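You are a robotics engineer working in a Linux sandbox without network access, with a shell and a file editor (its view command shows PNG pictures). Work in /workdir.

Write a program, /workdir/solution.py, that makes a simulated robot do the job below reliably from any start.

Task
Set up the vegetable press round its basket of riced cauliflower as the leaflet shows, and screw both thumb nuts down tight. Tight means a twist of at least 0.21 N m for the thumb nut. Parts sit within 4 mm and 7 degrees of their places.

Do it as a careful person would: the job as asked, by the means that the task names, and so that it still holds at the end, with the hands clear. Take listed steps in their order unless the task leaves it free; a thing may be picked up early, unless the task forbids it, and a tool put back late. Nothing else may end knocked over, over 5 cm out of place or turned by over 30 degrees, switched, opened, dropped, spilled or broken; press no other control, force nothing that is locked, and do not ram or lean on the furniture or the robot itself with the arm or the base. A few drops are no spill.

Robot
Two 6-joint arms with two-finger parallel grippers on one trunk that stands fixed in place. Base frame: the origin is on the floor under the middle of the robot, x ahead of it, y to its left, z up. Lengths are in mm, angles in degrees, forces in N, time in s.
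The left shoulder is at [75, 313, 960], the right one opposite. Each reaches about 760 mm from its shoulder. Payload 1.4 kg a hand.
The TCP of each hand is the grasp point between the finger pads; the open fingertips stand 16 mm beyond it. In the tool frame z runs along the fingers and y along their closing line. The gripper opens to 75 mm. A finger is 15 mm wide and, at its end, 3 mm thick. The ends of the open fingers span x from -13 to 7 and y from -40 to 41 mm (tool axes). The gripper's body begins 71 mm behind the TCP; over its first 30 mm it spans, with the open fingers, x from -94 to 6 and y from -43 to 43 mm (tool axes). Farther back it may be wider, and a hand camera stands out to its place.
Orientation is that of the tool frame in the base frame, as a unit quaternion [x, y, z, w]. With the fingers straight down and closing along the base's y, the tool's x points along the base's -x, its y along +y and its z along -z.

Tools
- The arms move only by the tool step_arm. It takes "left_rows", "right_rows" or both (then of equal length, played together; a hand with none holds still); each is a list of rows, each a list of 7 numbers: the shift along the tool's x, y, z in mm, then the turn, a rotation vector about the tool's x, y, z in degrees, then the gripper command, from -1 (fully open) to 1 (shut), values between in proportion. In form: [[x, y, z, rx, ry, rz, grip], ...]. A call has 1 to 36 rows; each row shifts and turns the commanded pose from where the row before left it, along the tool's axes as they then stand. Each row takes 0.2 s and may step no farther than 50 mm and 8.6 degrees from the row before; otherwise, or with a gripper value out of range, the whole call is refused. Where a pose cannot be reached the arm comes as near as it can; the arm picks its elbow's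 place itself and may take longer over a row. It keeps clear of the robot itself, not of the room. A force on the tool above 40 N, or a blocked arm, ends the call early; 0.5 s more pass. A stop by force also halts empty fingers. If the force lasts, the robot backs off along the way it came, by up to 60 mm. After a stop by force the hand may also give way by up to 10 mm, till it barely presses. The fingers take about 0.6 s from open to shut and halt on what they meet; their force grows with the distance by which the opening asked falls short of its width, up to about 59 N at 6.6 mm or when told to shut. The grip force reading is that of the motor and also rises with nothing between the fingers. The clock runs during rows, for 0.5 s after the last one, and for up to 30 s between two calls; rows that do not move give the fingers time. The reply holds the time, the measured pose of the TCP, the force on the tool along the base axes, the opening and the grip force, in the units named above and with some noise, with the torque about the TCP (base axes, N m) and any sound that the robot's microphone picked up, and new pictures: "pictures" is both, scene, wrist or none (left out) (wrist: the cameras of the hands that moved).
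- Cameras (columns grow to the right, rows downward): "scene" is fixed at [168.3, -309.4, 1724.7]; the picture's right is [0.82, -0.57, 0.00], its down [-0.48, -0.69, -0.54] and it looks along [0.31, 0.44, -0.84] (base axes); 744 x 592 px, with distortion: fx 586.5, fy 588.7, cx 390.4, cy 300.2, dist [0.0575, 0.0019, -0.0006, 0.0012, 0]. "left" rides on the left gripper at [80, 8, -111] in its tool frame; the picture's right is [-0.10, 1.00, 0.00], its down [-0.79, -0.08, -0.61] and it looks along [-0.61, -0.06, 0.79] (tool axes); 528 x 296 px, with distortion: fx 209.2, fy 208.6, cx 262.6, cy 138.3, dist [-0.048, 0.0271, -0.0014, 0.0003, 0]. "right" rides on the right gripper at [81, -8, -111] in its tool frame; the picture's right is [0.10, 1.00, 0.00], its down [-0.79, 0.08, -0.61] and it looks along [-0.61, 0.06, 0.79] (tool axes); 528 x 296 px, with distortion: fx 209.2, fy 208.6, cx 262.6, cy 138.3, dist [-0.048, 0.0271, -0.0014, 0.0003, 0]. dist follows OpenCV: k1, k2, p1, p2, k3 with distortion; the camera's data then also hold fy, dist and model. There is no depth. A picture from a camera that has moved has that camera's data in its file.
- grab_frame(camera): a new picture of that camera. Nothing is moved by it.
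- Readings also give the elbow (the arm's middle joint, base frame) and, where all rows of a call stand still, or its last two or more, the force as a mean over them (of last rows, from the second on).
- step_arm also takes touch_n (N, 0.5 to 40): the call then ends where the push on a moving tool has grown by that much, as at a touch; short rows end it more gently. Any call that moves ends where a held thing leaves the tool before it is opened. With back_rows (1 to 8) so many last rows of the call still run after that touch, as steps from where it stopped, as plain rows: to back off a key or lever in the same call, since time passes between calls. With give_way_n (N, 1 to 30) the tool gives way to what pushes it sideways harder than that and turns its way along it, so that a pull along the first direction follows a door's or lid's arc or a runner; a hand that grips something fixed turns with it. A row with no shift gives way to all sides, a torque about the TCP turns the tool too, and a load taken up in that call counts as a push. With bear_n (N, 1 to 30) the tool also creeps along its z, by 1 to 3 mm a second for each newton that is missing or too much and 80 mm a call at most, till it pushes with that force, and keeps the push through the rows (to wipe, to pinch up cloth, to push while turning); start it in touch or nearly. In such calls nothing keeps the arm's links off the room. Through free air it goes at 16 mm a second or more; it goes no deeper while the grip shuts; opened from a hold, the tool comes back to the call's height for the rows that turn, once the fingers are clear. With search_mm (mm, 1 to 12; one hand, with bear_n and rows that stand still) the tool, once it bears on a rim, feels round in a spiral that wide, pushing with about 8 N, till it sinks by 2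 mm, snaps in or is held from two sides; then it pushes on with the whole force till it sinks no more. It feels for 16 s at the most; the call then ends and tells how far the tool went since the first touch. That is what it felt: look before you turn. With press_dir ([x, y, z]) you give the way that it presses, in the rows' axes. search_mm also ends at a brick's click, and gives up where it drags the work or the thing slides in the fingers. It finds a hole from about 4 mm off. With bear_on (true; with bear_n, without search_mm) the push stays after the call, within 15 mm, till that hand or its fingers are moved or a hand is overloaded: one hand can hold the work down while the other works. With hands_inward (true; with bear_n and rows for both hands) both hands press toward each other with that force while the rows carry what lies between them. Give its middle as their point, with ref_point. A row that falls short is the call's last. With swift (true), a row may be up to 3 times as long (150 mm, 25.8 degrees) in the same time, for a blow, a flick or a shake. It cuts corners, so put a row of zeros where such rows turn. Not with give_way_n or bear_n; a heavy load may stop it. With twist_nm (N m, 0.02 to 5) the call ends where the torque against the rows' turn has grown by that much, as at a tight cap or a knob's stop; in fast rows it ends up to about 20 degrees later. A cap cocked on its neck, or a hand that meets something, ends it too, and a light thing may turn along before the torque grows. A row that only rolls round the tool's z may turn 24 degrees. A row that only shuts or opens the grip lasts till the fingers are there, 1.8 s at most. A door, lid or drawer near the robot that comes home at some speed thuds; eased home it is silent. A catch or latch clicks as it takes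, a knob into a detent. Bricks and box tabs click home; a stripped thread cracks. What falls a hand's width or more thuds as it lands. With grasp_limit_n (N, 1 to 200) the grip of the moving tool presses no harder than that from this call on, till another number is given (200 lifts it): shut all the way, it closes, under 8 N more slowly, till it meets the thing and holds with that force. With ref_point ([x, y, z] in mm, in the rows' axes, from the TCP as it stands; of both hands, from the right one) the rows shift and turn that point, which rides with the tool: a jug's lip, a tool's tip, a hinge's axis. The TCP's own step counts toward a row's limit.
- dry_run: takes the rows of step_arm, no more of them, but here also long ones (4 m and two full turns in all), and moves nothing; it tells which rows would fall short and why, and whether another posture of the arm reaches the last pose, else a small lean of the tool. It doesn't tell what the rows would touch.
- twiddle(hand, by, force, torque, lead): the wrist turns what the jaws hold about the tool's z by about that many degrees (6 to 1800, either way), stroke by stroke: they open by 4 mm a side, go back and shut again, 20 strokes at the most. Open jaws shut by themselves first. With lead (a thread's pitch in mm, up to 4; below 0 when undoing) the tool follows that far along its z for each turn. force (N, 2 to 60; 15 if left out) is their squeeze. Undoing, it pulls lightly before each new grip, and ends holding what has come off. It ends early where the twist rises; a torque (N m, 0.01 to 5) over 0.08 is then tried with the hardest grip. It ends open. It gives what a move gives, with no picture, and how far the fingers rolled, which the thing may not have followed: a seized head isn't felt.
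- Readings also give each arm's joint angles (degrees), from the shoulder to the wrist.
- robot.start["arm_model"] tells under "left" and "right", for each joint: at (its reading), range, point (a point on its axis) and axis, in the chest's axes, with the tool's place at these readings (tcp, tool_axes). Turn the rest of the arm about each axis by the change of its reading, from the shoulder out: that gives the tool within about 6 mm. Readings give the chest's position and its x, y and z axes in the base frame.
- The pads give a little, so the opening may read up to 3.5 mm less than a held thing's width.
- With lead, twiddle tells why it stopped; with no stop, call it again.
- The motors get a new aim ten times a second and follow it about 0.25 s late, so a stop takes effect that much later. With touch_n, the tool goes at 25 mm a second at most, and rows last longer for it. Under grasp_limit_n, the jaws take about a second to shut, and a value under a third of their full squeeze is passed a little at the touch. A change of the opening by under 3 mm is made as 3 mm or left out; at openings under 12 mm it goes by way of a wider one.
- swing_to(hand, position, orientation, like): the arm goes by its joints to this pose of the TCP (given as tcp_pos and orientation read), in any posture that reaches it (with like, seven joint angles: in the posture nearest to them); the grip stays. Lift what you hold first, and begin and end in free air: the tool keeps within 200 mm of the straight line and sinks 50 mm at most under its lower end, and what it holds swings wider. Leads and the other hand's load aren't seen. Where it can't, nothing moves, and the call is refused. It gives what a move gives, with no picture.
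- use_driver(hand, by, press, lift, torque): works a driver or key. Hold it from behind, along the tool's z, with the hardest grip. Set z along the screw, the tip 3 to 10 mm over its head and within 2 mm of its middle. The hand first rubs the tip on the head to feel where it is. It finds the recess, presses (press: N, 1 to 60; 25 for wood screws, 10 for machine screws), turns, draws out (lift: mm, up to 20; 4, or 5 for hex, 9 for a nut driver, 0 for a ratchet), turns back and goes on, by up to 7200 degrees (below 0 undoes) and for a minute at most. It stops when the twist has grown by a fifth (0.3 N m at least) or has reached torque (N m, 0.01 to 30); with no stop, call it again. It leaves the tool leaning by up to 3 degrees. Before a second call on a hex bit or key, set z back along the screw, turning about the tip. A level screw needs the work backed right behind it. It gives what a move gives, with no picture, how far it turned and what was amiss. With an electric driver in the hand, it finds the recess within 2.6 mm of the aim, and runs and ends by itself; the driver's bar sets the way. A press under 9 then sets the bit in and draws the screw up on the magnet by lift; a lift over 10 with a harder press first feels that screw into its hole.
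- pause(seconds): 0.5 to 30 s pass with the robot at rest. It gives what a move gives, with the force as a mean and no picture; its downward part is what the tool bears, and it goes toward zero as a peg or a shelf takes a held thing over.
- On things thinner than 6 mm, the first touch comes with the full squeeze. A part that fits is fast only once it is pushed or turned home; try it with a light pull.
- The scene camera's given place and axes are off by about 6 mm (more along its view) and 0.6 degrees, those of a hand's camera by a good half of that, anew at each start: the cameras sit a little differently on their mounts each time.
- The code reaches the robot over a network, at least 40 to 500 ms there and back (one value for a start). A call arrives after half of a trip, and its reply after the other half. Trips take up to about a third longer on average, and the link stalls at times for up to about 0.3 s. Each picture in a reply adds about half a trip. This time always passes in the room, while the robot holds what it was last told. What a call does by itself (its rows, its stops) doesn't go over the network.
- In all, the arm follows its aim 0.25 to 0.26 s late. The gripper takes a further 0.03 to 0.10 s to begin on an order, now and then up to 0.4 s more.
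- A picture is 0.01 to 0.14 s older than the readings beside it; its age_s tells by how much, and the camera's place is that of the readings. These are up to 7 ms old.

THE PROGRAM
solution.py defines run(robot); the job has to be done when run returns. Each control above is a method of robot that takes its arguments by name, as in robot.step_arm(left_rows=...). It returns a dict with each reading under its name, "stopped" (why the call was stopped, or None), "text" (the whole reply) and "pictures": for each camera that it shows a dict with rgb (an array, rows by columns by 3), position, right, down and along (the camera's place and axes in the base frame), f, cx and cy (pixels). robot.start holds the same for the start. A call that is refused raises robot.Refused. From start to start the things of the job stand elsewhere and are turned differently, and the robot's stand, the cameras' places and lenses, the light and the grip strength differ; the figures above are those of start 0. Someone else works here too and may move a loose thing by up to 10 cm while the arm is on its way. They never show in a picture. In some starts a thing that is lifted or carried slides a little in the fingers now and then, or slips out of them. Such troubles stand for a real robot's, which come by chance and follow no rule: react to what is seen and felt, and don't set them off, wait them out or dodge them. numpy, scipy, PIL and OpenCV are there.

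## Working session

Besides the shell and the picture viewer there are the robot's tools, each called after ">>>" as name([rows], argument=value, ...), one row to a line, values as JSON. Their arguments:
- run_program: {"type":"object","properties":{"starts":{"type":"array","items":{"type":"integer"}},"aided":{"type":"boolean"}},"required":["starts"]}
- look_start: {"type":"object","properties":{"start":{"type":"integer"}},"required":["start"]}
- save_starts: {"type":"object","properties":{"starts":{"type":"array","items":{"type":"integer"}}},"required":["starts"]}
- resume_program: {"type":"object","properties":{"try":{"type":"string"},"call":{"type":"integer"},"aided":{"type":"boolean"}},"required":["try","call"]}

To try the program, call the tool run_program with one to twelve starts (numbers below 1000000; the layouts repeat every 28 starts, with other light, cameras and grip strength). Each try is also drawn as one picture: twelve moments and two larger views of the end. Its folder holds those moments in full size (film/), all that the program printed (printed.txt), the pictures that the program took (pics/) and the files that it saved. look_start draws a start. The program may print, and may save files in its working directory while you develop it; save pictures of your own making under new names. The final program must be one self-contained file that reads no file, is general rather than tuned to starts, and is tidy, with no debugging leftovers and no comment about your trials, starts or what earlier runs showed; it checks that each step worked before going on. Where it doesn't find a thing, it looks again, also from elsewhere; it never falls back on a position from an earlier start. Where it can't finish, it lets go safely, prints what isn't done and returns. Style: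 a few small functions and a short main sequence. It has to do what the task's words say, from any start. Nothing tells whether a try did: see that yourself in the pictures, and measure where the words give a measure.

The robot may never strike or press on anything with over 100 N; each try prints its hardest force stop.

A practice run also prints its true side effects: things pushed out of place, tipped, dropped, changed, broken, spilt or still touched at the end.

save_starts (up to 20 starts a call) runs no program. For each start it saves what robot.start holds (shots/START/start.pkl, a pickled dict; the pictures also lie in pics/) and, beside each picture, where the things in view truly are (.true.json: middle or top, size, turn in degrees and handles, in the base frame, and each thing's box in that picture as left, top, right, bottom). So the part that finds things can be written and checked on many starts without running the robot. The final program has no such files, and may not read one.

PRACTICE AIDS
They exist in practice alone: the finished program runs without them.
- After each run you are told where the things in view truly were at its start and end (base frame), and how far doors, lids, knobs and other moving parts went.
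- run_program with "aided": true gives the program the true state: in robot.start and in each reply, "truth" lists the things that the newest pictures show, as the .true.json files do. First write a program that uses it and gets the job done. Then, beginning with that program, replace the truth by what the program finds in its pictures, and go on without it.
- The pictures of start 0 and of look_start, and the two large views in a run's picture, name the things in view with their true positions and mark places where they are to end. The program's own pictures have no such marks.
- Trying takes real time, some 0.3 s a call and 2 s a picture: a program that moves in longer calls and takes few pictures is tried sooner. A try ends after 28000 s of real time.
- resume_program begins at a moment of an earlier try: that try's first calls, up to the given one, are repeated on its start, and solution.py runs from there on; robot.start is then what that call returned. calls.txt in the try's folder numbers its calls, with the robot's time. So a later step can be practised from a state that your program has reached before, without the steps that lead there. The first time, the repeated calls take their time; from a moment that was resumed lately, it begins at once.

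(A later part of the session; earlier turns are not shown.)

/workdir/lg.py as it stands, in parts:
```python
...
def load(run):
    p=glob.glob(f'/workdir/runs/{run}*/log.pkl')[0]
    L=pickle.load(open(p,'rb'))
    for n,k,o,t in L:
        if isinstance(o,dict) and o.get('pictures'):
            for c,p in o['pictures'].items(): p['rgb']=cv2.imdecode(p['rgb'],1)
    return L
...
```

View /workdir/v/a.png

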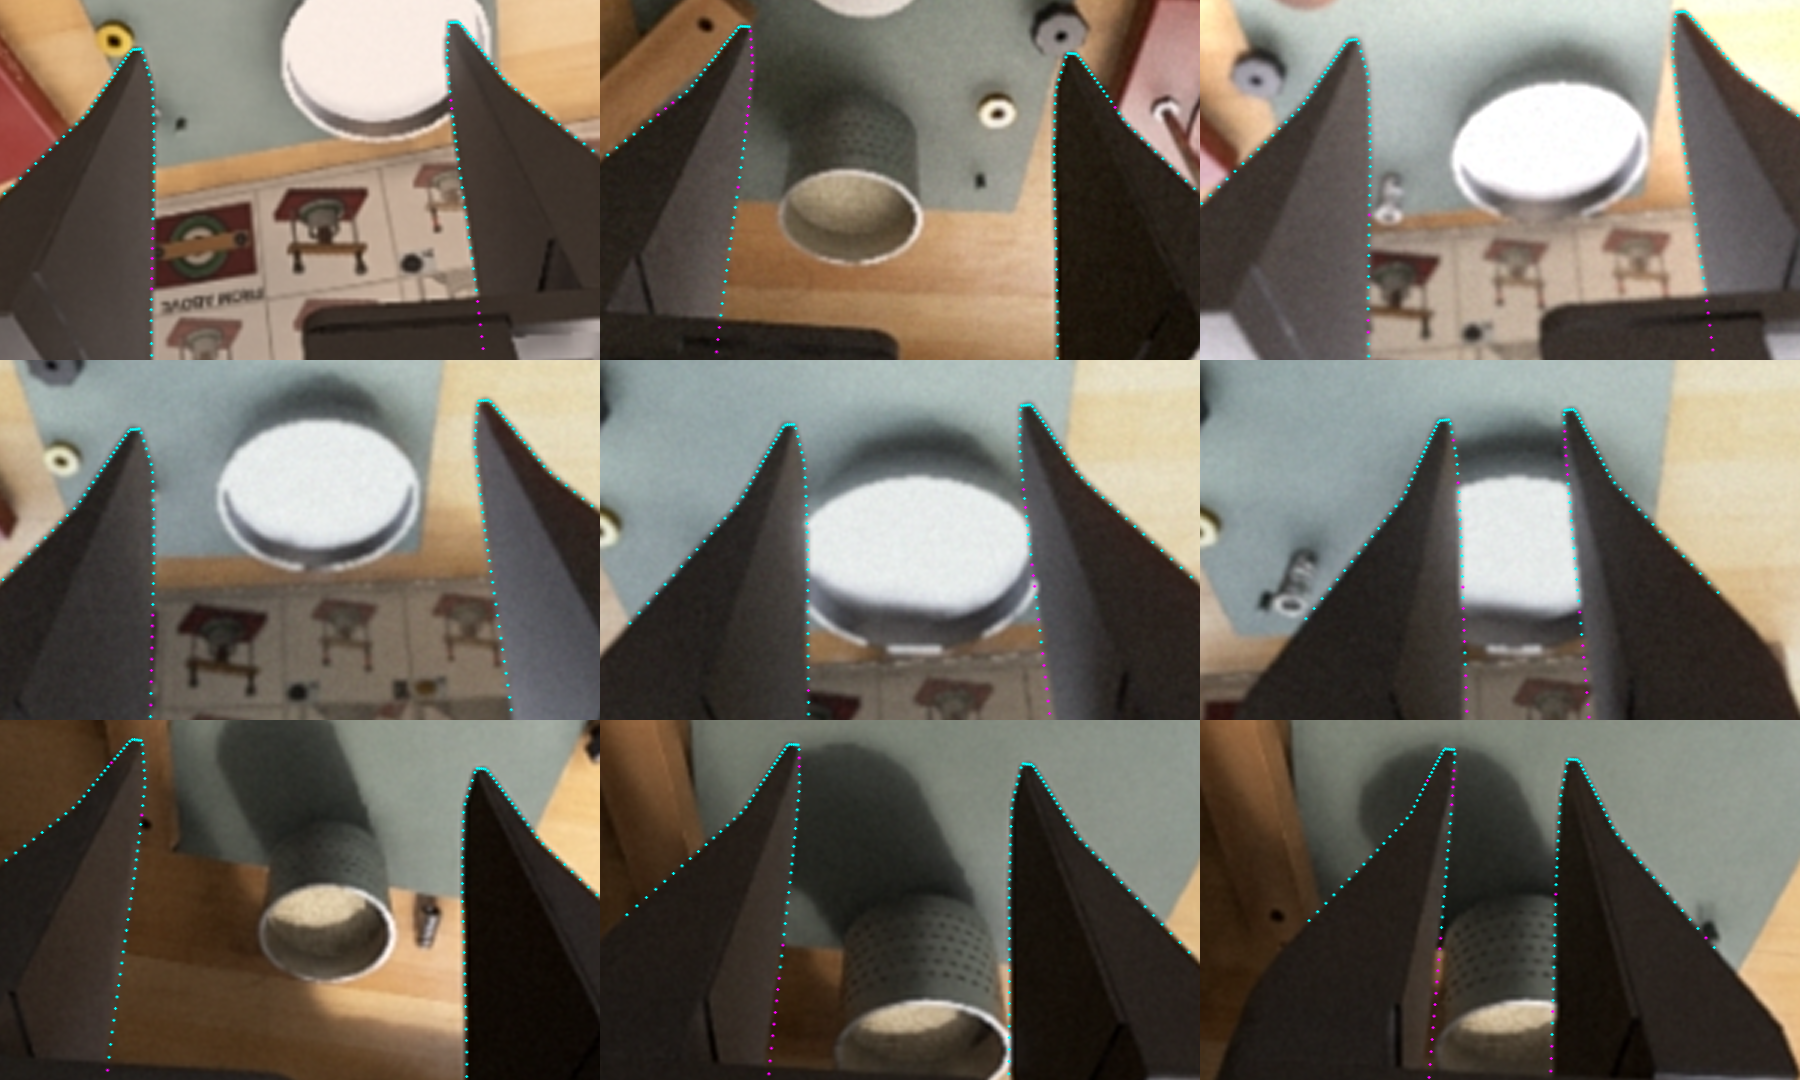

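```bash
cd /workdir && ls -la && cat kin.py && cat rec.py && cat x_common.py && cat mk.sh
```

```text
total 112
drwxr-xr-x  7 agent agent 4096 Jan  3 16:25 .
drwxr-xr-x 22 root  root  4096 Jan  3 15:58 ..
-rw-r--r--  1 agent agent 1305 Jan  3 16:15 cam.py
-rw-r--r--  1 agent agent 5784 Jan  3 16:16 fit0.py
-rw-r--r--  1 agent agent 3034 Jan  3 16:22 geo.py
-rw-r--r--  1 agent agent 1013 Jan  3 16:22 geo2.py
-rw-r--r--  1 agent agent 3092 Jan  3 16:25 geo3.py
-rw-r--r--  1 agent agent 2763 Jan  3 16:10 kin.py
-rw-r--r--  1 agent agent 1216 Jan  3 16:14 lg.py
-rwxr-xr-x  1 agent agent   90 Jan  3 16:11 mk.sh
drwxr-xr-x  2 agent agent 4096 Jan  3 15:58 pics
-rw-r--r--  1 agent agent  722 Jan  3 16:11 rec.py
drwxr-xr-x  5 agent agent 4096 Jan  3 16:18 runs
drwxr-xr-x 30 agent agent 4096 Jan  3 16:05 shots
-rw-r--r--  1 agent agent 6149 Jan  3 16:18 solution.py
drwxr-xr-x  3 agent agent 4096 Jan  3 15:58 start0
-rw-r--r--  1 agent agent  811 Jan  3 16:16 t1.py
-rw-r--r--  1 agent agent 2638 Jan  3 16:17 t2.py
-rw-r--r--  1 agent agent  555 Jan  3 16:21 t3.py
-rw-r--r--  1 agent agent  881 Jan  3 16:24 t4.py
-rw-r--r--  1 agent agent 1131 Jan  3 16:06 tab.py
drwxr-xr-x  2 agent agent 4096 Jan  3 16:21 v
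-rw-r--r--  1 agent agent 1546 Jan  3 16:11 x1.py
-rw-r--r--  1 agent agent 1653 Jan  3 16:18 x2.py
-rw-r--r--  1 agent agent 2027 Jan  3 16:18 x_common.py
import numpy as np
from scipy.spatial.transform import Rotation as Rot
UPPER, FORE, BEND, WRIST, HAND, OFFSET = 264.0, 252.3, 13.75, 73.8, 166.2, 43.9
LIMITS = np.array([[-148,173],[-88,118],[2,175],[-88,88],[2,178],[-118,118]],float)
SIDE={'left':1,'right':-1}
def pose(R,p):
    T=np.eye(4);T[:3,:3]=R;T[:3,3]=p;return T
def rv(v): return Rot.from_rotvec(np.radians(v)).as_matrix()
def tool_R(yaw,tilt):
    # yaw: direction fingers lean to; tilt: lean from straight down
    return rv([0,0,yaw])@rv([0,180-tilt,0])
def fk(hand,q):
    s=SIDE[hand]; q0,q1,q3,q4,q5,q6=q
    Z=rv([0,0,-s*q0]); u=lambda a:np.array([np.sin(np.radians(a)),0,np.cos(np.radians(a))])
    P=rv([0,q1+q3+q4,0])
    W=np.array([20,0,0])+UPPER*u(q1)+FORE*u(q1+q3-BEND)+WRIST*P[:,2]
    R=P@rv([-s*(q5-90),0,0])@rv([0,0,-s*q6])
    return pose(Z@R,np.array([60,s*300,960])+Z@(W+R@[OFFSET,0,HAND]))
def ik(hand,T):
    s=SIDE[hand]; R=T[...,:3,:3]
    W=T[...,:3,3]-R@np.array([OFFSET,0,HAND])-[60,s*300,960]
    yaw=np.arctan2(W[...,1],W[...,0]); c,n=np.cos(yaw),np.sin(yaw)
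    Rx=c[...,None]*R[...,0,:]+n[...,None]*R[...,1,:]; Ry=-n[...,None]*R[...,0,:]+c[...,None]*R[...,1,:]; Rz=R[...,2,:]
    side=np.arcsin(np.clip(Ry[...,2],-1,1)); pitch=np.arctan2(Rx[...,2],Rz[...,2])%(2*np.pi); roll=np.arctan2(Ry[...,0],Ry[...,1])
    r=np.hypot(W[...,0],W[...,1])-20-WRIST*np.sin(pitch); z=W[...,2]-WRIST*np.cos(pitch)
    k=(r*r+z*z-UPPER**2-FORE**2)/(2*UPPER*FORE)
    b=np.arccos(np.clip(k,-1,1)); q1=np.arctan2(r,z)-np.arctan2(FORE*np.sin(b),UPPER+FORE*np.cos(b))
    q=np.degrees(np.stack([-s*yaw,q1,b,pitch-q1-b,s*side,-s*roll],-1))+[0,0,BEND,-BEND,90,0]
    m=np.minimum(q-LIMITS[:,0],LIMITS[:,1]-q).min(-1)
    return q,np.where(k<1,np.minimum(m,np.degrees(b)-15),-90)
if __name__=='__main__':
    import pickle
    for i in range(0,28,3):
        d=pickle.load(open(f'shots/{i}/start.pkl','rb'))
        for h in SIDE:
            m=d['arm_model'][h]; q=np.delete(m['at'],2); T=fk(h,q)
            Tr=pose(Rot.from_quat(d[h+'_orientation']).as_matrix(),d[h+'_tcp_pos'])
            print(i,h,(T[:3,3]-m['tcp']-[0,0,960]).round(1),(T[:3,3]-Tr[:3,3]).round(1),np.degrees(Rot.from_matrix(T[:3,:3]@Tr[:3,:3].T).as_rotvec()).round(2),(ik(h,T)[0]-q).round(2).max(),m['range'][0],m['range'][5],m['range'][6])
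    # reach maps
    for z in (760,990):
      print('z',z,'rows: tilt; cols: distance 200..750; cell: yaw range relative to radial')
      for tilt in (-90,-60,-45,-30,-15,0,15,25,35,45,60,75):
        s=f'{tilt:4d} '
        for d in range(200,751,50):
            ys=np.arange(0,181,5)
            T=np.array([pose(tool_R(y,tilt),[60+d,300,z]) for y in ys]); ok=ik('left',T)[1]>3
            s+=f'{ys[ok].min():4d}-{ys[ok].max():3d}' if ok.any() else '       .'
        print(s)
import pickle, time as _time, cv2 as _cv2
class Rec:
    def __init__(s, robot):
        s.r=robot; s.start=robot.start; s.Refused=robot.Refused; s.log=[('start',{},s._pack(robot.start),_time.time())]
    def _pack(s,o):
        if not isinstance(o,dict): return o
        o=dict(o)
        if o.get('pictures'):
            o['pictures']={c:{**p,'rgb':_cv2.imencode('.png',p['rgb'])[1]} for c,p in o['pictures'].items()}
        return o
    def __getattr__(s,n):
        f=getattr(s.r,n)
        def g(**k):
            o=f(**k); s.log.append((n,k,s._pack(o),_time.time())); return o
        return g
    def note(s,**k): s.log.append(('note',k,{},_time.time()))
    def save(s): pickle.dump(s.log,open('log.pkl','wb'))
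OFF={'left':np.array([-0.39,-1.77,3.,-2.61,-1.11,0.96]),'right':np.array([0.28,0.47,0.15,2.6,3.57,-1.37])}
class Arm:
    def __init__(s,robot,hand):
        s.r=robot;s.h=hand;s.o=robot.start;s.grip=-1.
    @property
    def read(s): return pose(Rot.from_quat(s.o[s.h+'_orientation']).as_matrix(),s.o[s.h+'_tcp_pos'])
    @property
    def T(s): return fk(s.h,ik(s.h,s.read)[0]+OFF[s.h])
    def rows(s,A,B,step=35,turn=7):
        w=Rot.from_matrix(A[:3,:3].T@B[:3,:3]).as_rotvec(degrees=True); d=B[:3,3]-A[:3,3]
        n=int(max(1,np.ceil(np.linalg.norm(d)/step),np.ceil(np.linalg.norm(w)/turn)))
        return [[*map(float,(A[:3,:3]@rv(w*i/n)).T@d/n),*map(float,w/n),s.grip] for i in range(n)]
    def play(s,rows,**k):
        for i in range(0,len(rows),36):
            s.o=s.r.step_arm(**{s.h+'_rows':rows[i:i+36]},**k)
            if s.o['stopped']: print('STOP',s.o['stopped']);break
        return s.o
    def err(s,B):
        A=s.T; return (B[:3,3]-A[:3,3]).round(1),Rot.from_matrix(B[:3,:3]@A[:3,:3].T).as_rotvec(degrees=True).round(1)
    def go(s,B,fix=0,step=35,**k):
        q,m=ik(s.h,B)
        if m<0: print('UNREACHABLE',q.round(),m)
        B=fk(s.h,q-OFF[s.h])
        s.play(s.rows(s.read,B,step),**k)
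        for i in range(fix): s.play(s.rows(s.read,B))
    def over(s,B,z=1030,fix=1,**k):
        A=s.T;A[2,3]=max(z,A[2,3]);s.go(A);C=B.copy();C[2,3]=max(z,B[2,3]);s.go(C);s.go(B,fix,**k)
    def look(s): return s.r.grab_frame(camera=s.h)
    def width(s,w,**k):
        s.grip=float(1-2*w/75); s.play([[0,0,0,0,0,0,s.grip]],**k); return s.o[s.h+'_width']
    def say(s,t=''): print(t,s.T[:3,3].round(1),s.o[s.h+'_wrist_force'],s.o[s.h+'_wrist_torque'],s.o[s.h+'_width'],s.o[s.h+'_gripper_force'],'call',len(s.r.log)-1,[l for l in s.o['text'].split('\n') if not l.startswith(('left','right','chest','time'))])
def radial(h,p): return np.degrees(np.arctan2(p[1]-SIDE[h]*300,p[0]-60))
def up(T,d): T=T.copy();T[2,3]+=d;return T
def run(robot):
    r=Rec(robot)
    try: main(r)
    finally: r.save()
#!/bin/bash
( sed '/^if __name__/,$d' kin.py; cat rec.py x_common.py "$@" ) > solution.py
```

```bash
cd /workdir && cat fit0.py && cat cam.py && cat lg.py && cat tab.py
```

```text
from cam import *
from collections import namedtuple
Tube=namedtuple('Tube','radius low high bore x',defaults=(0,0))
Box=namedtuple('Box','half_x half_y low high')
def base_model(top=25,rod=95,r=4,ring=(74,69.5,5)):
    return [Box(125,80,0,top),Tube(ring[0],top,top+ring[2],ring[1]),Tube(r,top,235,0,rod),Tube(r,top,235,0,-rod),Tube(8,top,top+4,0,rod),Tube(8,top,top+4,0,-rod)]
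def slab(o,d,lo,hi):
    d=np.where(np.abs(d)<1e-9,1e-9,d);a,b=(lo-o)/d,(hi-o)/d;return np.minimum(a,b),np.maximum(a,b)
def disc(o,d,r):
    a=(d*d).sum(-1)+1e-12;m=-(o*d).sum(-1)/a;h=np.sqrt(np.maximum(m*m-((o*o).sum(-1)-r*r)/a,0));return m-h,m+h
def hidden(shape,X,eye):
    d=eye-X;d=d/np.linalg.norm(d,axis=1,keepdims=True);out=np.zeros(len(X),bool)
    for s in shape:
        a,b=slab(X[:,2],d[:,2],s.low+.15,s.high-.15);a=np.maximum(a,0)
        if isinstance(s,Box):
            for k,h in enumerate(s[:2]):
                u,v=slab(X[:,k],d[:,k],-h+.15,h-.15);a,b=np.maximum(a,u),np.minimum(b,v)
            out|=b>a
        else:
            o=X[:,:2]-[s.x,0];u,v=disc(o,d[:,:2],s.radius-.15);a,b=np.maximum(a,u),np.minimum(b,v)
            u,v=disc(o,d[:,:2],s.bore+.15 if s.bore else 0)
            out|=(b>a)&((u>a)|(v<b))
    return out
def line(a,b,step):
    a,b=np.array(a,float),np.array(b,float);L=np.linalg.norm(b-a);n=max(2,int(L/step));t=(np.arange(n)+.5)[:,None]/n
    return a+t*(b-a),np.tile((b-a)/L,(n,1))
def ring(r,z,x,step):
    n=max(12,int(2*np.pi*r/step));a=np.arange(n)*2*np.pi/n
    return np.c_[x+r*np.cos(a),r*np.sin(a),np.full(n,z)],np.c_[-np.sin(a),np.cos(a),0*a]
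def outline(shape,eye,step):
    E=[]
    for s in shape:
        if isinstance(s,Box):
            c=np.array([[1,1],[-1,1],[-1,-1],[1,-1]])*s[:2]
            for a,b in zip(c,np.roll(c,1,0)):
                E+=[line([*a,z],[*b,z],step) for z in (s.low,s.high)]+[line([*a,s.low],[*a,s.high],step)]
        else:
            E+=[ring(r,z,s.x,step) for r in (s.radius,s.bore) if r for z in (s.low,s.high)]
            e=eye[:2]-[s.x,0];a=np.arctan2(e[1],e[0]);b=np.arccos(min(1,s.radius/np.linalg.norm(e)))
            for t in (a+b,a-b):
                p=[s.x+s.radius*np.cos(t),s.radius*np.sin(t)];E.append(line([*p,s.low],[*p,s.high],step))
    X,D=np.vstack([e[0] for e in E]),np.vstack([e[1] for e in E]);K=np.concatenate([np.full(len(e[0]),i) for i,e in enumerate(E)]);ok=~hidden(shape,X,eye)
    return X[ok],D[ok],K[ok]
def tensor(rgb,s):
    lab=cv2.GaussianBlur(cv2.cvtColor(rgb.astype(np.float32)/255,cv2.COLOR_RGB2Lab)*np.float32([1,1.5,1.5]),(0,0),s)
    gx,gy=cv2.Scharr(lab,-1,1,0)/32,cv2.Scharr(lab,-1,0,1)/32
    return np.dstack([(gx*gx).sum(-1),(gx*gy).sum(-1),(gy*gy).sum(-1)])
def samp(im,uv,k=cv2.INTER_LINEAR):
    sh=uv.shape[:-1];u=uv.reshape(-1,sh[-1],2).astype(np.float32)
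    return cv2.remap(im,u,None,k).reshape(*sh,-1)
def across(J,n): return np.sqrt(np.maximum(J[...,0]*n[...,0]**2+2*J[...,1]*n[...,0]*n[...,1]+J[...,2]*n[...,1]**2,0))
def normals(p,X,D,C):
    uv=proj(p,X,C);t=proj(p,X+D*.5,C)-uv;t/=np.linalg.norm(t,axis=-1,keepdims=True)+1e-9
    return uv,t[...,::-1]*[1,-1]
def handmask(p):
    m=np.zeros(p['rgb'].shape[:2],np.uint8)
    if p.get('cam','scene')=='scene':return m
    T=pose(Rot.from_quat(p['state'][p['cam']+'_orientation']).as_matrix(),p['state'][p['cam']+'_tcp_pos']);w=p['state'][p['cam']+'_width']/2
    for s in (1,-1):
        F=np.array([[x,s*(w+y),z] for x,y,z in [(4,-3,20),(4,6,20),(-12,-3,20),(-12,6,20),(10,-3,-60),(10,28,-60),(-50,-3,-60),(-50,34,-60),(10,34,-75)]])
        cv2.fillConvexPoly(m,cv2.convexHull(proj(p,tf(T,F)).astype(np.int32)),1)
    m[200:]=1
    return m
def small(x): return pose(rv(x[3:]),x[:3])
def peaks(J,uv,n,reach):
    s=np.arange(-reach-1,reach+1.01,.25);g=across(samp(J,uv[:,None]+s[:,None]*n[:,None],cv2.INTER_CUBIC),n[:,None])
    top=(g[:,1:-1]>=g[:,2:])&(g[:,1:-1]>g[:,:-2])
    sc=top*g[:,1:-1]/(g[:,1:-1]+4)*np.exp(-.5*(s[1:-1]/(reach*.6))**2);i=sc.argmax(1)+1;r=np.arange(len(i))
    a,b,c=g[r,i-1],g[r,i],g[r,i+1]
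    return s[i]+.125*np.clip((a-c)/(a-2*b+c-1e-9),-2,2),(sc.max(1)>0)*b*b/(b*b+9)
def fit_cam(p,shape,T,C,coarse=True):
    M=handmask(p);J=tensor(p['rgb'],.7)
    def pts(C):
        X,D,K=outline(shape,tf(np.linalg.inv(T),C[:3,3]),4);X,D=tf(T,X),D@T[:3,:3].T;uv,n=normals(p,X,D,C)
        ok=(uv>3).all(1)&(uv<[M.shape[1]-4,M.shape[0]-4]).all(1)&(samp(M,uv[None],0)[0,:,0]==0)
        return X[ok],D[ok],uv[ok],n[ok],K[ok]
    if coarse:
        X,D,uv,n,K=pts(C);Jb=tensor(p['rgb'],1.6);best=(-1,)
        for a in np.arange(-8,8.1,2):
            C2=C@small([0,0,0,0,0,a]);uv,n=normals(p,X,D,C2);g=np.mgrid[-36:37:2,-36:37:2].reshape(2,-1).T
            j=samp(Jb,uv+g[:,None]);e=np.maximum(across(j,n)-across(j,n[:,::-1]*[1,-1]),0);sc=(e/(e+2)).mean(1)
            if sc.max()>best[0]:best=(sc.max(),C2,uv+g[sc.argmax()],n)
        _,C,tg,n=best
        from scipy.optimize import least_squares
        C=C@small([0,0,0,*least_squares(lambda x:(proj(p,X,C@small([0,0,0,*x]))-tg).ravel(),np.zeros(3)).x])
    for reach in (6,5,4,3,3,2,2,1.5,1.5,1.5):
        X,D,uv,n,K=pts(C);o,w=peaks(J,uv,n,reach)
        A=np.stack([((proj(p,X,C@small(e*.05))-uv)*n).sum(1)/.05 for e in np.eye(6)],1);x=np.zeros(6)
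        for it in range(5):
            W=w/(1+((o-A@x)/(reach*.3))**2);x=np.linalg.solve(A.T*W@A+np.diag([.02]*3+[.3]*3),A.T*W@o)
        C=C@small(x)
    return C,dict(X=X,uv=uv,n=n,o=o-A@x,w=W,K=K,A=A)
def dots(p,uv,centre,half,s,w=None):
    u=np.round(centre).astype(int)-half
    im=cv2.warpAffine(p['rgb'],np.array([[s,0,-u[0]*s],[0,s,-u[1]*s]],float),(2*half*s,2*half*s),flags=cv2.INTER_CUBIC)
    for i,q in enumerate(uv): cv2.circle(im,tuple(np.round((q-u)*s*16).astype(int)),14,(0,255,255) if w is None or w[i]>.3 else (255,0,255),-1,cv2.LINE_AA,4)
    return im
import numpy as np,cv2
from kin import *
def campose(p): return pose(np.array([p['right'],p['down'],p['along']],float).T,p['position'])
def proj(p,X,C=None):
    C=campose(p) if C is None else C
    c=(np.asarray(X,float)-C[:3,3])@C[:3,:3]; x=c[...,0]/c[...,2];y=c[...,1]/c[...,2];r=x*x+y*y
    k1,k2,p1,p2,_=p['dist'];k=1+k1*r+k2*r*r
    return np.stack([p['f']*(x*k+2*p1*x*y+p2*(r+2*x*x))+p['cx'],p['fy']*(y*k+p1*(r+2*y*y)+2*p2*x*y)+p['cy']],-1)
def ray(p,uv,C=None):
    C=campose(p) if C is None else C
    K=np.array([[p['f'],0,p['cx']],[0,p['fy'],p['cy']],[0,0,1]])
    n=cv2.undistortPoints(np.asarray(uv,float).reshape(-1,1,2),K,np.array(p['dist'],float)).reshape(-1,2)
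    return np.c_[n,np.ones(len(n))]@C[:3,:3].T
def circ(r,z,c=(0,0),n=60):
    a=np.linspace(0,2*np.pi,n);return np.c_[c[0]+r*np.cos(a),c[1]+r*np.sin(a),np.full(n,z)]
def seg(a,b,n=12): return np.linspace(a,b,n)
def tf(T,X): return np.asarray(X,float)@T[:3,:3].T+T[:3,3]
def crop(p,curves,centre,half,s,C=None,col=(0,255,255)):
    u=np.round(proj(p,centre,C)).astype(int)-half
    im=cv2.warpAffine(p['rgb'],np.array([[s,0,-u[0]*s],[0,s,-u[1]*s]],float),(2*half*s,2*half*s),flags=cv2.INTER_CUBIC)
    for c in curves: cv2.polylines(im,[np.round((proj(p,c,C)-u)*s*16).astype(np.int32)],False,col,1,cv2.LINE_AA,4)
    return im
import pickle,cv2,numpy as np,glob
from kin import *
def load(run):
    p=glob.glob(f'/workdir/runs/{run}*/log.pkl')[0]
    L=pickle.load(open(p,'rb'))
    for n,k,o,t in L:
        if isinstance(o,dict) and o.get('pictures'):
            for c,p in o['pictures'].items(): p['rgb']=cv2.imdecode(p['rgb'],1)
    return L
def pics(L):
    out=[];last=L[0][2]
    for i,(n,k,o,t) in enumerate(L):
        if isinstance(o,dict) and 'left_tcp_pos' in o: last=o
        if isinstance(o,dict) and o.get('pictures'):
            for c,p in o['pictures'].items(): out.append(dict(p,cam=c,state=last,i=i,truth=o.get('truth')))
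    return out
def mosaic(ims,cols,name,scale=1,labels=None):
    ims=[cv2.resize(np.ascontiguousarray(i),None,fx=scale,fy=scale,interpolation=cv2.INTER_CUBIC if scale>=1 else cv2.INTER_AREA) for i in ims]
    h=max(i.shape[0] for i in ims);w=max(i.shape[1] for i in ims)
    rows=-(-len(ims)//cols); M=np.zeros((rows*h,cols*w,3),np.uint8)
    for k,i in enumerate(ims):
        if labels is not None: cv2.putText(i,str(labels[k]),(3,13),0,.45,(255,255,0),1,cv2.LINE_AA)
        M[k//cols*h:k//cols*h+i.shape[0],k%cols*w:k%cols*w+i.shape[1]]=i
    cv2.imwrite('/workdir/v/'+name+'.png',M[:,:,::-1])
import pickle,json,numpy as np
def things(i):
    T={}
    for c in ('scene','left','right'):
        for t in json.load(open(f'shots/{i}/pics/000_{c}.true.json'))['things']:
            T[(t['name'],tuple(t['centre']))]=t
    return list(T.values())
if __name__=='__main__':
  names=['press base','drip pan','drain grid','press basket','press plate','pusher block','cross bar','spring','spring collar','thumb nut','parts board']
  for n in names:
    print('==',n)
    for i in range(28):
        print(i,' | '.join(f"{[int(v) for v in t['centre']]} yaw {t['yaw']:.0f} tilt {t['tilt']} z{[int(v) for v in t['foot_top_z']]}" for t in sorted(things(i),key=lambda t:-t['centre'][1]) if t['name']==n))
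    print({tuple(t['size']) for i in range(28) for t in things(i) if t['name']==n})
  print({t['name'] for i in range(28) for t in things(i)}, {k for i in range(28) for t in things(i) for k in t})
  for i in range(28):
    d=pickle.load(open(f'shots/{i}/start.pkl','rb'))
    p=d['pictures']
    print(i,p['scene']['position'],p['scene']['f'],p['left']['f'],p['right']['f'],d['left_tcp_pos'],d['right_tcp_pos'],d['chest position'])
```

```bash
cd /workdir && cat t2.py geo3.py x1.py x2.py && ls v runs/* start0/pics && python3 -c "
import pickle
d=pickle.load(open('shots/0/start.pkl','rb'))
print(d.keys()); print(d['text'][:3000]); print(d['arm_model'])
"
```

```text
from lg import *;from fit0 import *;from tab import things
import sys
L=load('004');P=pics(L)[3:]
cal=pickle.load(open('v/cal13.pkl','rb'))
t=[t for t in things(13) if t['name']=='press base'][0]
def Tm(p): return pose(Rot.from_quat(p['state'][p['cam']+'_orientation']).as_matrix(),p['state'][p['cam']+'_tcp_pos'])
for p,c in zip(P,cal):
    p['q']=np.delete(p['state'][p['cam']+'_joint angles'],2);p['mount']=np.linalg.inv(Tm(p))@campose(p);p['C1']=c[3];p['J']=tensor(p['rgb'],.7);p['M']=handmask(p)
    print(p['cam'],p['mount'][:3,3].round(2),Rot.from_matrix(p['mount'][:3,:3]).as_rotvec(degrees=True).round(2)) if p['i']%40<4 else 0
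for h in SIDE:
    m=[p['mount'] for p in P if p['cam']==h];M=pose(Rot.from_matrix([x[:3,:3] for x in m]).mean().as_matrix(),np.mean([x[:3,3] for x in m],0))
    print(h,M.round(4))
    for p in P:
        if p['cam']==h: p['q']=ik(h,campose(p)@np.linalg.inv(M))[0];p['mount']=M
def camm(p,x):
    k=0 if p['cam']=='left' else 12
    return fk(p['cam'],p['q']+x[k:k+6])@p['mount']@small(x[k+6:k+12])
def baseT(x): return pose(rv([0,0,t['yaw']+x[26]]),[t['centre'][0]+x[24],t['centre'][1]+x[25],740])
sig=np.array(([3]*6+[3]*3+[.4]*3)*2+[.3,.3,.3])
from scipy.optimize import least_squares
def r0(x): return np.concatenate([np.r_[(camm(p,x)-p['C1'])[:3,3]/4,Rot.from_matrix(camm(p,x)[:3,:3].T@p['C1'][:3,:3]).as_rotvec(degrees=True)/.5] for p in P]+[x/sig])
x=least_squares(r0,np.zeros(27),loss='soft_l1').x;print(x.round(2))
sh=base_model()
for reach in (4,3,2.5,2,2,1.5,1.5,1.5):
    As=[];os=[];ws=[];info=[]
    for p in P:
        C=np.linalg.inv(baseT(x))@camm(p,x)
        X,D,K=outline(sh,C[:3,3],4);uv,n=normals(p,X,D,C);M=p['M']
        ok=(uv>3).all(1)&(uv<[524,292]).all(1)&(samp(M,uv[None],0)[0,:,0]==0);X,uv,n,K=X[ok],uv[ok],n[ok],K[ok]
        o,w=peaks(p['J'],uv,n,reach)
        A=np.stack([((proj(p,X,np.linalg.inv(baseT(x+e*.02))@camm(p,x+e*.02))-uv)*n).sum(1)/.02 for e in np.eye(27)],1)
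        As.append(A);os.append(o);ws.append(w);info.append((X,uv,n,K,o,w,C))
    A,o,w=np.vstack(As),np.concatenate(os),np.concatenate(ws);d=np.zeros(27)
    for it in range(5):
        W=w/(1+((o-A@d)/(reach*.3))**2)*.2;d=np.linalg.solve(A.T*W@A+np.diag(sig**-2),A.T*W@o-x/sig**2)
    x+=d
    print(reach,W.mean())
print(x[:12].round(2),x[12:24].round(2),x[24:].round(2),sep='\n')
print(np.sqrt(np.diag(np.linalg.inv(A.T*W@A+np.diag(sig**-2)))).round(2))
ims=[]
for p,(X,uv,n,K,o,w,C) in zip(P,info):
    W=w/(1+(o/.7)**2);A=np.c_[n];d=np.linalg.solve(A.T*W@A,A.T*W@o);print(p['cam'],d.round(2),W.mean().round(2))
    ims.append(dots(p,uv,proj(p,[0,0,100],C),95,3,W))
mosaic(ims[1::6],3,'a')
from geo import *
np.set_printoptions(suppress=True,linewidth=200)
ZS=[16,8,0,-10,-20,-30,-40]
def fing(g,w):
    E=[]
    for s in (1,-1):
        o=[[g[14],s*(w/2+t),z] for t,z in zip(g[:7],ZS)];o[0][2]=g[15]
        h=[[x,s*(w/2+g[16]),z] for x,z in zip(g[7:14],ZS)]
        i=[[g[14],s*(w/2+g[16]),g[15]]]
        for a,b in list(zip(o,o[1:]))+list(zip(i+h,h))+[(i[0],o[0])]:
            a,b=np.array(a,float),np.array(b,float);t=(np.arange(5)+.5)[:,None]/5;E.append((a+t*(b-a),np.tile((b-a)/np.linalg.norm(b-a),(5,1))))
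    return np.vstack([e[0] for e in E]),np.vstack([e[1] for e in E])
g=np.array([3,5,7,10,13,16,19,-6,-13,-20,-28,-37,-46,-58,7,16,0.]);g0=g.copy();gs=np.r_[[3]*7,[5]*7,.2,.2,.3]
groups=[]
def Tm(o,h): return pose(Rot.from_quat(o[h+'_orientation']).as_matrix(),o[h+'_tcp_pos'])
for i in range(28):
    d=pickle.load(open(f'shots/{i}/start.pkl','rb'))
    for h in SIDE:
        p=d['pictures'][h];groups.append([np.linalg.inv(Tm(d,h))@campose(p),[(p,d[h+'_width'])],h])
P=pics(load('005'))[3:]
for k,ii in ((26,(12,13,14,16)),(27,(25,26,27,29))): groups[k][1]+=[(P[i],P[i]['state'][P[i]['cam']+'_width']) for i in ii]
print([[w for p,w in groups[k][1]] for k in (26,27)])
for G in groups:
    G.append(np.zeros(6))
    for p,w in G[1]: p['J']=tensor(p['rgb'],.7)
    p,w=G[1][0];X,D=fing(g,w);uv,n=normals(p,X,D,G[0]);gr=np.mgrid[-14:15,-14:15].reshape(2,-1).T;j=samp(tensor(p['rgb'],1.3),uv+gr[:,None]);e=np.maximum(across(j,n)-across(j,n[:,::-1]*[1,-1]),0);sc=(e/(e+2)).mean(1)
    G[3][:2]=-gr[sc.argmax()]*.62
S=np.diag(1/np.array([2.5,2.5,2.5,.3,.3,.3])**2)
for reach in (6,5,4,4,3,3,2,2,1.5,1.5,1.5):
    H=np.diag(gs**-2.);b=-(g-g0)/gs**2;keep=[];ims=[]
    for M,obs,h,acc in groups:
        C=M@small(acc);As,Gs,os,Ws=[],[],[],[]
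        for p,w in obs:
            X,D=fing(g,w);uv,n=normals(p,X,D,C);o,ww=peaks(p['J'],uv,n,reach);W=.3*ww/(1+(o/(reach*.4))**2)
            Gs.append(np.stack([((proj(p,fing(g+e*1e-3,w)[0],C)-uv)*n).sum(1)/1e-3 for e in np.eye(len(g))],1))
            As.append(np.stack([((proj(p,X,C@small(e*.01))-uv)*n).sum(1)/.01 for e in np.eye(6)],1));os.append(o);Ws.append(W)
            ims.append(dots(p,uv,np.array([262,160]),100,3,W*3.3)[120:480])
        A,G,o,W=np.vstack(As),np.vstack(Gs),np.concatenate(os),np.concatenate(Ws)
        Ai=np.linalg.inv(A.T*W@A+S);B=A.T*W@G;c=A.T*W@o-S@acc;H+=G.T*W@G-B.T@Ai@B;b+=G.T*W@o-B.T@Ai@c;keep.append((Ai,B,c))
    d=np.linalg.solve(H,b);g+=d
    for G,kp in zip(groups,keep): G[3]+=kp[0]@(kp[2]-kp[1]@d)
print(g.round(2));print(np.sqrt(np.diag(np.linalg.inv(H))).round(2))
for h in SIDE:
    a=np.array([G[3] for G in groups if G[2]==h]);print(h,a.mean(0).round(2),a.std(0).round(2))
    a=np.array([(G[0]@small(G[3]))[:3,3] for G in groups if G[2]==h]);print('true',a.mean(0).round(2),a.std(0).round(2))
    a=np.array([np.r_[G[0][:3,3],Rot.from_matrix(G[0][:3,:3]).as_rotvec(degrees=True)] for G in groups if G[2]==h]);print('given',a.mean(0).round(2),a.std(0).round(2))
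print(groups[26][3].round(2),groups[27][3].round(2))
mosaic([ims[i] for i in (2,5,16,26,28,29,31,33,34)],3,'a')
def main(r):
    import os,sys
    print(os.getcwd(),os.listdir('.'),os.path.exists('/workdir/kin.py'))
    tr={}
    for t in r.start['truth']: tr.setdefault(t['name'],[]).append(t)
    print(r.start['truth'][0])
    L,R=Arm(r,'left'),Arm(r,'right')
    B=np.array(tr['press base'][0]['centre'],float)
    home={'left':pose(tool_R(20,15),[300,400,1050]),'right':pose(tool_R(-20,15),[300,-400,1050])}
    for a in (L,R):
        T=a.T;T[2,3]=1040;a.go(T);print(a.err(T));a.go(home[a.h]);print(a.err(home[a.h]))
    print(L.o['text'])
    for a in (L,R):
        s=SIDE[a.h]
        rng=np.random.default_rng(1)
        n=0
        while n<16:
            p=B+[rng.uniform(-230,-40),s*rng.uniform(0,200),0];p[2]=rng.uniform(1030,1090)
            T=pose(tool_R(radial(a.h,B)+rng.uniform(-50,50),rng.uniform(-25,25))@rv([rng.uniform(-15,15),0,0]),p)
            c=np.linalg.inv(T)@[*B[:2],765,1]; c=c[:3]-[80,0,-111]; c/=np.linalg.norm(c)
            u=c[1]/(c@[-.61,0,.79]); v=(c@[-.79,0,-.61])/(c@[-.61,0,.79])
            if ik(a.h,T)[1]<8 or abs(u)>.6 or v>-.12 or v<-.4: continue
            n+=1
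            a.go(T);e=a.err(T);a.go(T);e2=a.err(T);a.go(T);print(a.h,p.round(),e,e2,a.err(T),a.o[a.h+'_wrist_force'],a.o[a.h+'_wrist_torque']);o=a.look()
        print(o.keys(),o['text'])
        a.go(home[a.h])
    # fine steps
    for d in ([.5,0,0],[0,.5,0],[0,0,.5],[-.5,0,0],[0,-.5,0],[0,0,-.5]):
        for i in range(12):
            p=L.T;L.play([[*d,0,0,0,-1]]);print(d,(L.T[:3,3]-p[:3,3]).round(1),L.o['left_wrist_force'],L.o['time'])
def main(r):
    L,R=Arm(r,'left'),Arm(r,'right')
    home={'left':pose(tool_R(20,15),[300,400,1050]),'right':pose(tool_R(-20,15),[300,-400,1050])}
    for a in (L,R): a.over(home[a.h],fix=0)
    def shots(a,p,views,z=930):
        for yaw,tilt,back,h in views:
            Rm=tool_R(radial(a.h,p)+yaw,tilt); u=rv([0,0,radial(a.h,p)+yaw])[:,0]
            T=pose(Rm,np.array(p)+u*back+[0,0,h])
            if ik(a.h,T)[1]<4: print('skip',p,yaw,tilt);continue
            a.over(T,z,fix=0);a.look()
    shots(L,[298,484,772],[(0,0,30,40),(40,30,30,60)])
    shots(L,[294,323,808],[(0,0,20,40),(0,30,20,50)])
    shots(L,[388,241,769],[(-30,0,20,35),(-30,30,10,40)])
    shots(L,[468,218,757],[(-20,0,20,35),(-20,30,10,40)])
    shots(L,[503,268,784],[(0,15,20,35),(-20,30,10,30)])
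    shots(L,[505,391,772],[(0,15,0,50),(0,30,0,60)])
    L.over(pose(tool_R(0,0),[330,400,900]),930)
    for w in (75,50,25,0,75): L.width(w);L.look()
    L.over(home['left'])
    shots(R,[332,-242,782],[(0,0,20,35),(0,30,20,45)])
    shots(R,[405,-100,772],[(-20,0,20,35),(0,30,10,40)])
    shots(R,[543,-263,822],[(0,20,20,40),(0,35,10,60)])
    shots(R,[418,-408,768],[(0,0,0,80),(50,20,0,80)])
    R.over(pose(tool_R(0,0),[330,-300,900]),930)
    for w in (75,50,25,0,75): R.width(w);R.look()
    # rod close-ups, and one hand seen by the other
    p=np.array([426,58,975.])+95*rv([0,0,-167])[:,0]
    shots(R,p,[(0,30,10,30),(0,50,10,25),(-30,45,10,25)],1030)
    R.over(pose(tool_R(70,50),[300,-130,1080]))
    for yaw in (-90,0,-45,70):
        T=pose(tool_R(yaw,15),[270,100,1060]); print(ik('left',T))
        L.over(T,fix=1);R.look();r.grab_frame(camera='scene')
runs/003_start22:
pics

runs/004_start13:
calls.txt
film
film.png
log.pkl
pics
printed.txt
solution.py

runs/005_start13:
calls.txt
film
film.png
log.pkl
pics
printed.txt
solution.py

start0/pics:
000_left.json
000_left.png
000_right.json
000_right.png
000_scene.json
000_scene.png

v:
a.png
b.png
cal13.pkl
leaf0.png
leaf18.png
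m0.png
m12.png
m18.png
m24.png
m6.png
s0.png
w.png
dict_keys(['stopped', 'text', 'time', 'left_tcp_pos', 'left_orientation', 'left_wrist_force', 'left_wrist_torque', 'left_width', 'left_gripper_force', 'left_joint angles', 'left_elbow', 'right_tcp_pos', 'right_orientation', 'right_wrist_force', 'right_wrist_torque', 'right_width', 'right_gripper_force', 'right_joint angles', 'right_elbow', 'chest position', 'chest axes', 'pictures', 'arm_model'])
time: 0.0
left_tcp_pos: [240.9, 486.4, 970.9]
left_orientation: [-0.002, 1.0, 0.005, -0.003]
left_wrist_force: [-0.3, 0.0, 1.0]
left_wrist_torque: [-0.04, 0.01, 0.0]
left_width: 74.9
left_gripper_force: 0.1
left_joint angles: [-39.4, 4.2, 0.0, 102.4, 73.2, 90.6, -39.2]
left_elbow: [90.9, 325.0, 1223.2]
right_tcp_pos: [267.2, -59.9, 971.4]
right_orientation: [-0.002, 1.0, -0.001, 0.003]
right_wrist_force: [1.1, -0.1, 0.0]
right_wrist_torque: [0.02, -0.01, 0.01]
right_width: 74.9
right_gripper_force: 0.1
right_joint angles: [43.9, 16.3, 0.0, 87.8, 75.7, 90.3, 43.6]
right_elbow: [128.0, -235.0, 1213.0]
chest position: [-0.0, 0.0, 960.0]
chest axes: [[1.0, -0.0005, 0.0], [0.0005, 1.0, 0.0], [0.0, 0.0, 1.0]]
{'left': {'at': [-39.37, 4.19, 0.0, 102.42, 73.2, 90.65, -39.19], 'range': [[-148.0, 173.0], [-88.0, 118.0], [0.0, 0.0], [2.0, 175.0], [-88.0, 88.0], [2.0, 178.0], [-118.0, 118.0]], 'point': [[60.0, 300.0, -40.9], [75.5, 312.7, 0.0], [75.5, 312.7, 0.0], [90.4, 324.9, 263.3], [285.2, 484.7, 250.7], [315.9, 509.9, 176.9], [285.2, 485.3, 141.5]], 'axis': [[0.0, 0.0, -1.0], [-0.6343, 0.7731, 0.0], [0.0, 0.0, 0.0], [-0.6343, 0.7731, 0.0], [-0.6343, 0.7731, 0.0], [0.7731, 0.6343, 0.0033], [0.0046, -0.0109, 0.9999]], 'slides': [False, False, False, False, False, False, False], 'tcp': [240.6, 486.6, 10.7], 'tool_axes': [[-1.0, -0.0031, 0.0046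], [-0.0031, 0.9999, 0.0109], [-0.0046, 0.0109, -0.9999]]}, 'right': {'at': [43.87, 16.29, 0.0, 87.76, 75.67, 90.34, 43.64], 'range': [[-148.0, 173.0], [-88.0, 118.0], [0.0, 0.0], [2.0, 175.0], [-88.0, 88.0], [2.0, 178.0], [-118.0, 118.0]], 'point': [[60.0, -300.0, -40.9], [74.4, -286.1, 0.0], [74.4, -286.1, 0.0], [127.8, -234.8, 253.4], [309.7, -60.0, 252.1], [338.4, -32.4, 178.3], [310.2, -59.8, 142.8]], 'axis': [[0.0, 0.0, 1.0], [-0.693, 0.721, 0.0], [0.0, 0.0, 0.0], [-0.693, 0.721, 0.0], [-0.693, 0.721, 0.0], [-0.721, -0.693, -0.0048], [0.0076, -0.001, -1.0]], 'slides': [False, False, False, False, False, False, False], 'tcp': [267.2, -60.1, 11.5], 'tool_axes': [[-1.0, -0.0039, -0.0076], [-0.0039, 1.0, -0.001], [0.0076, -0.001, -1.0]]}}
```

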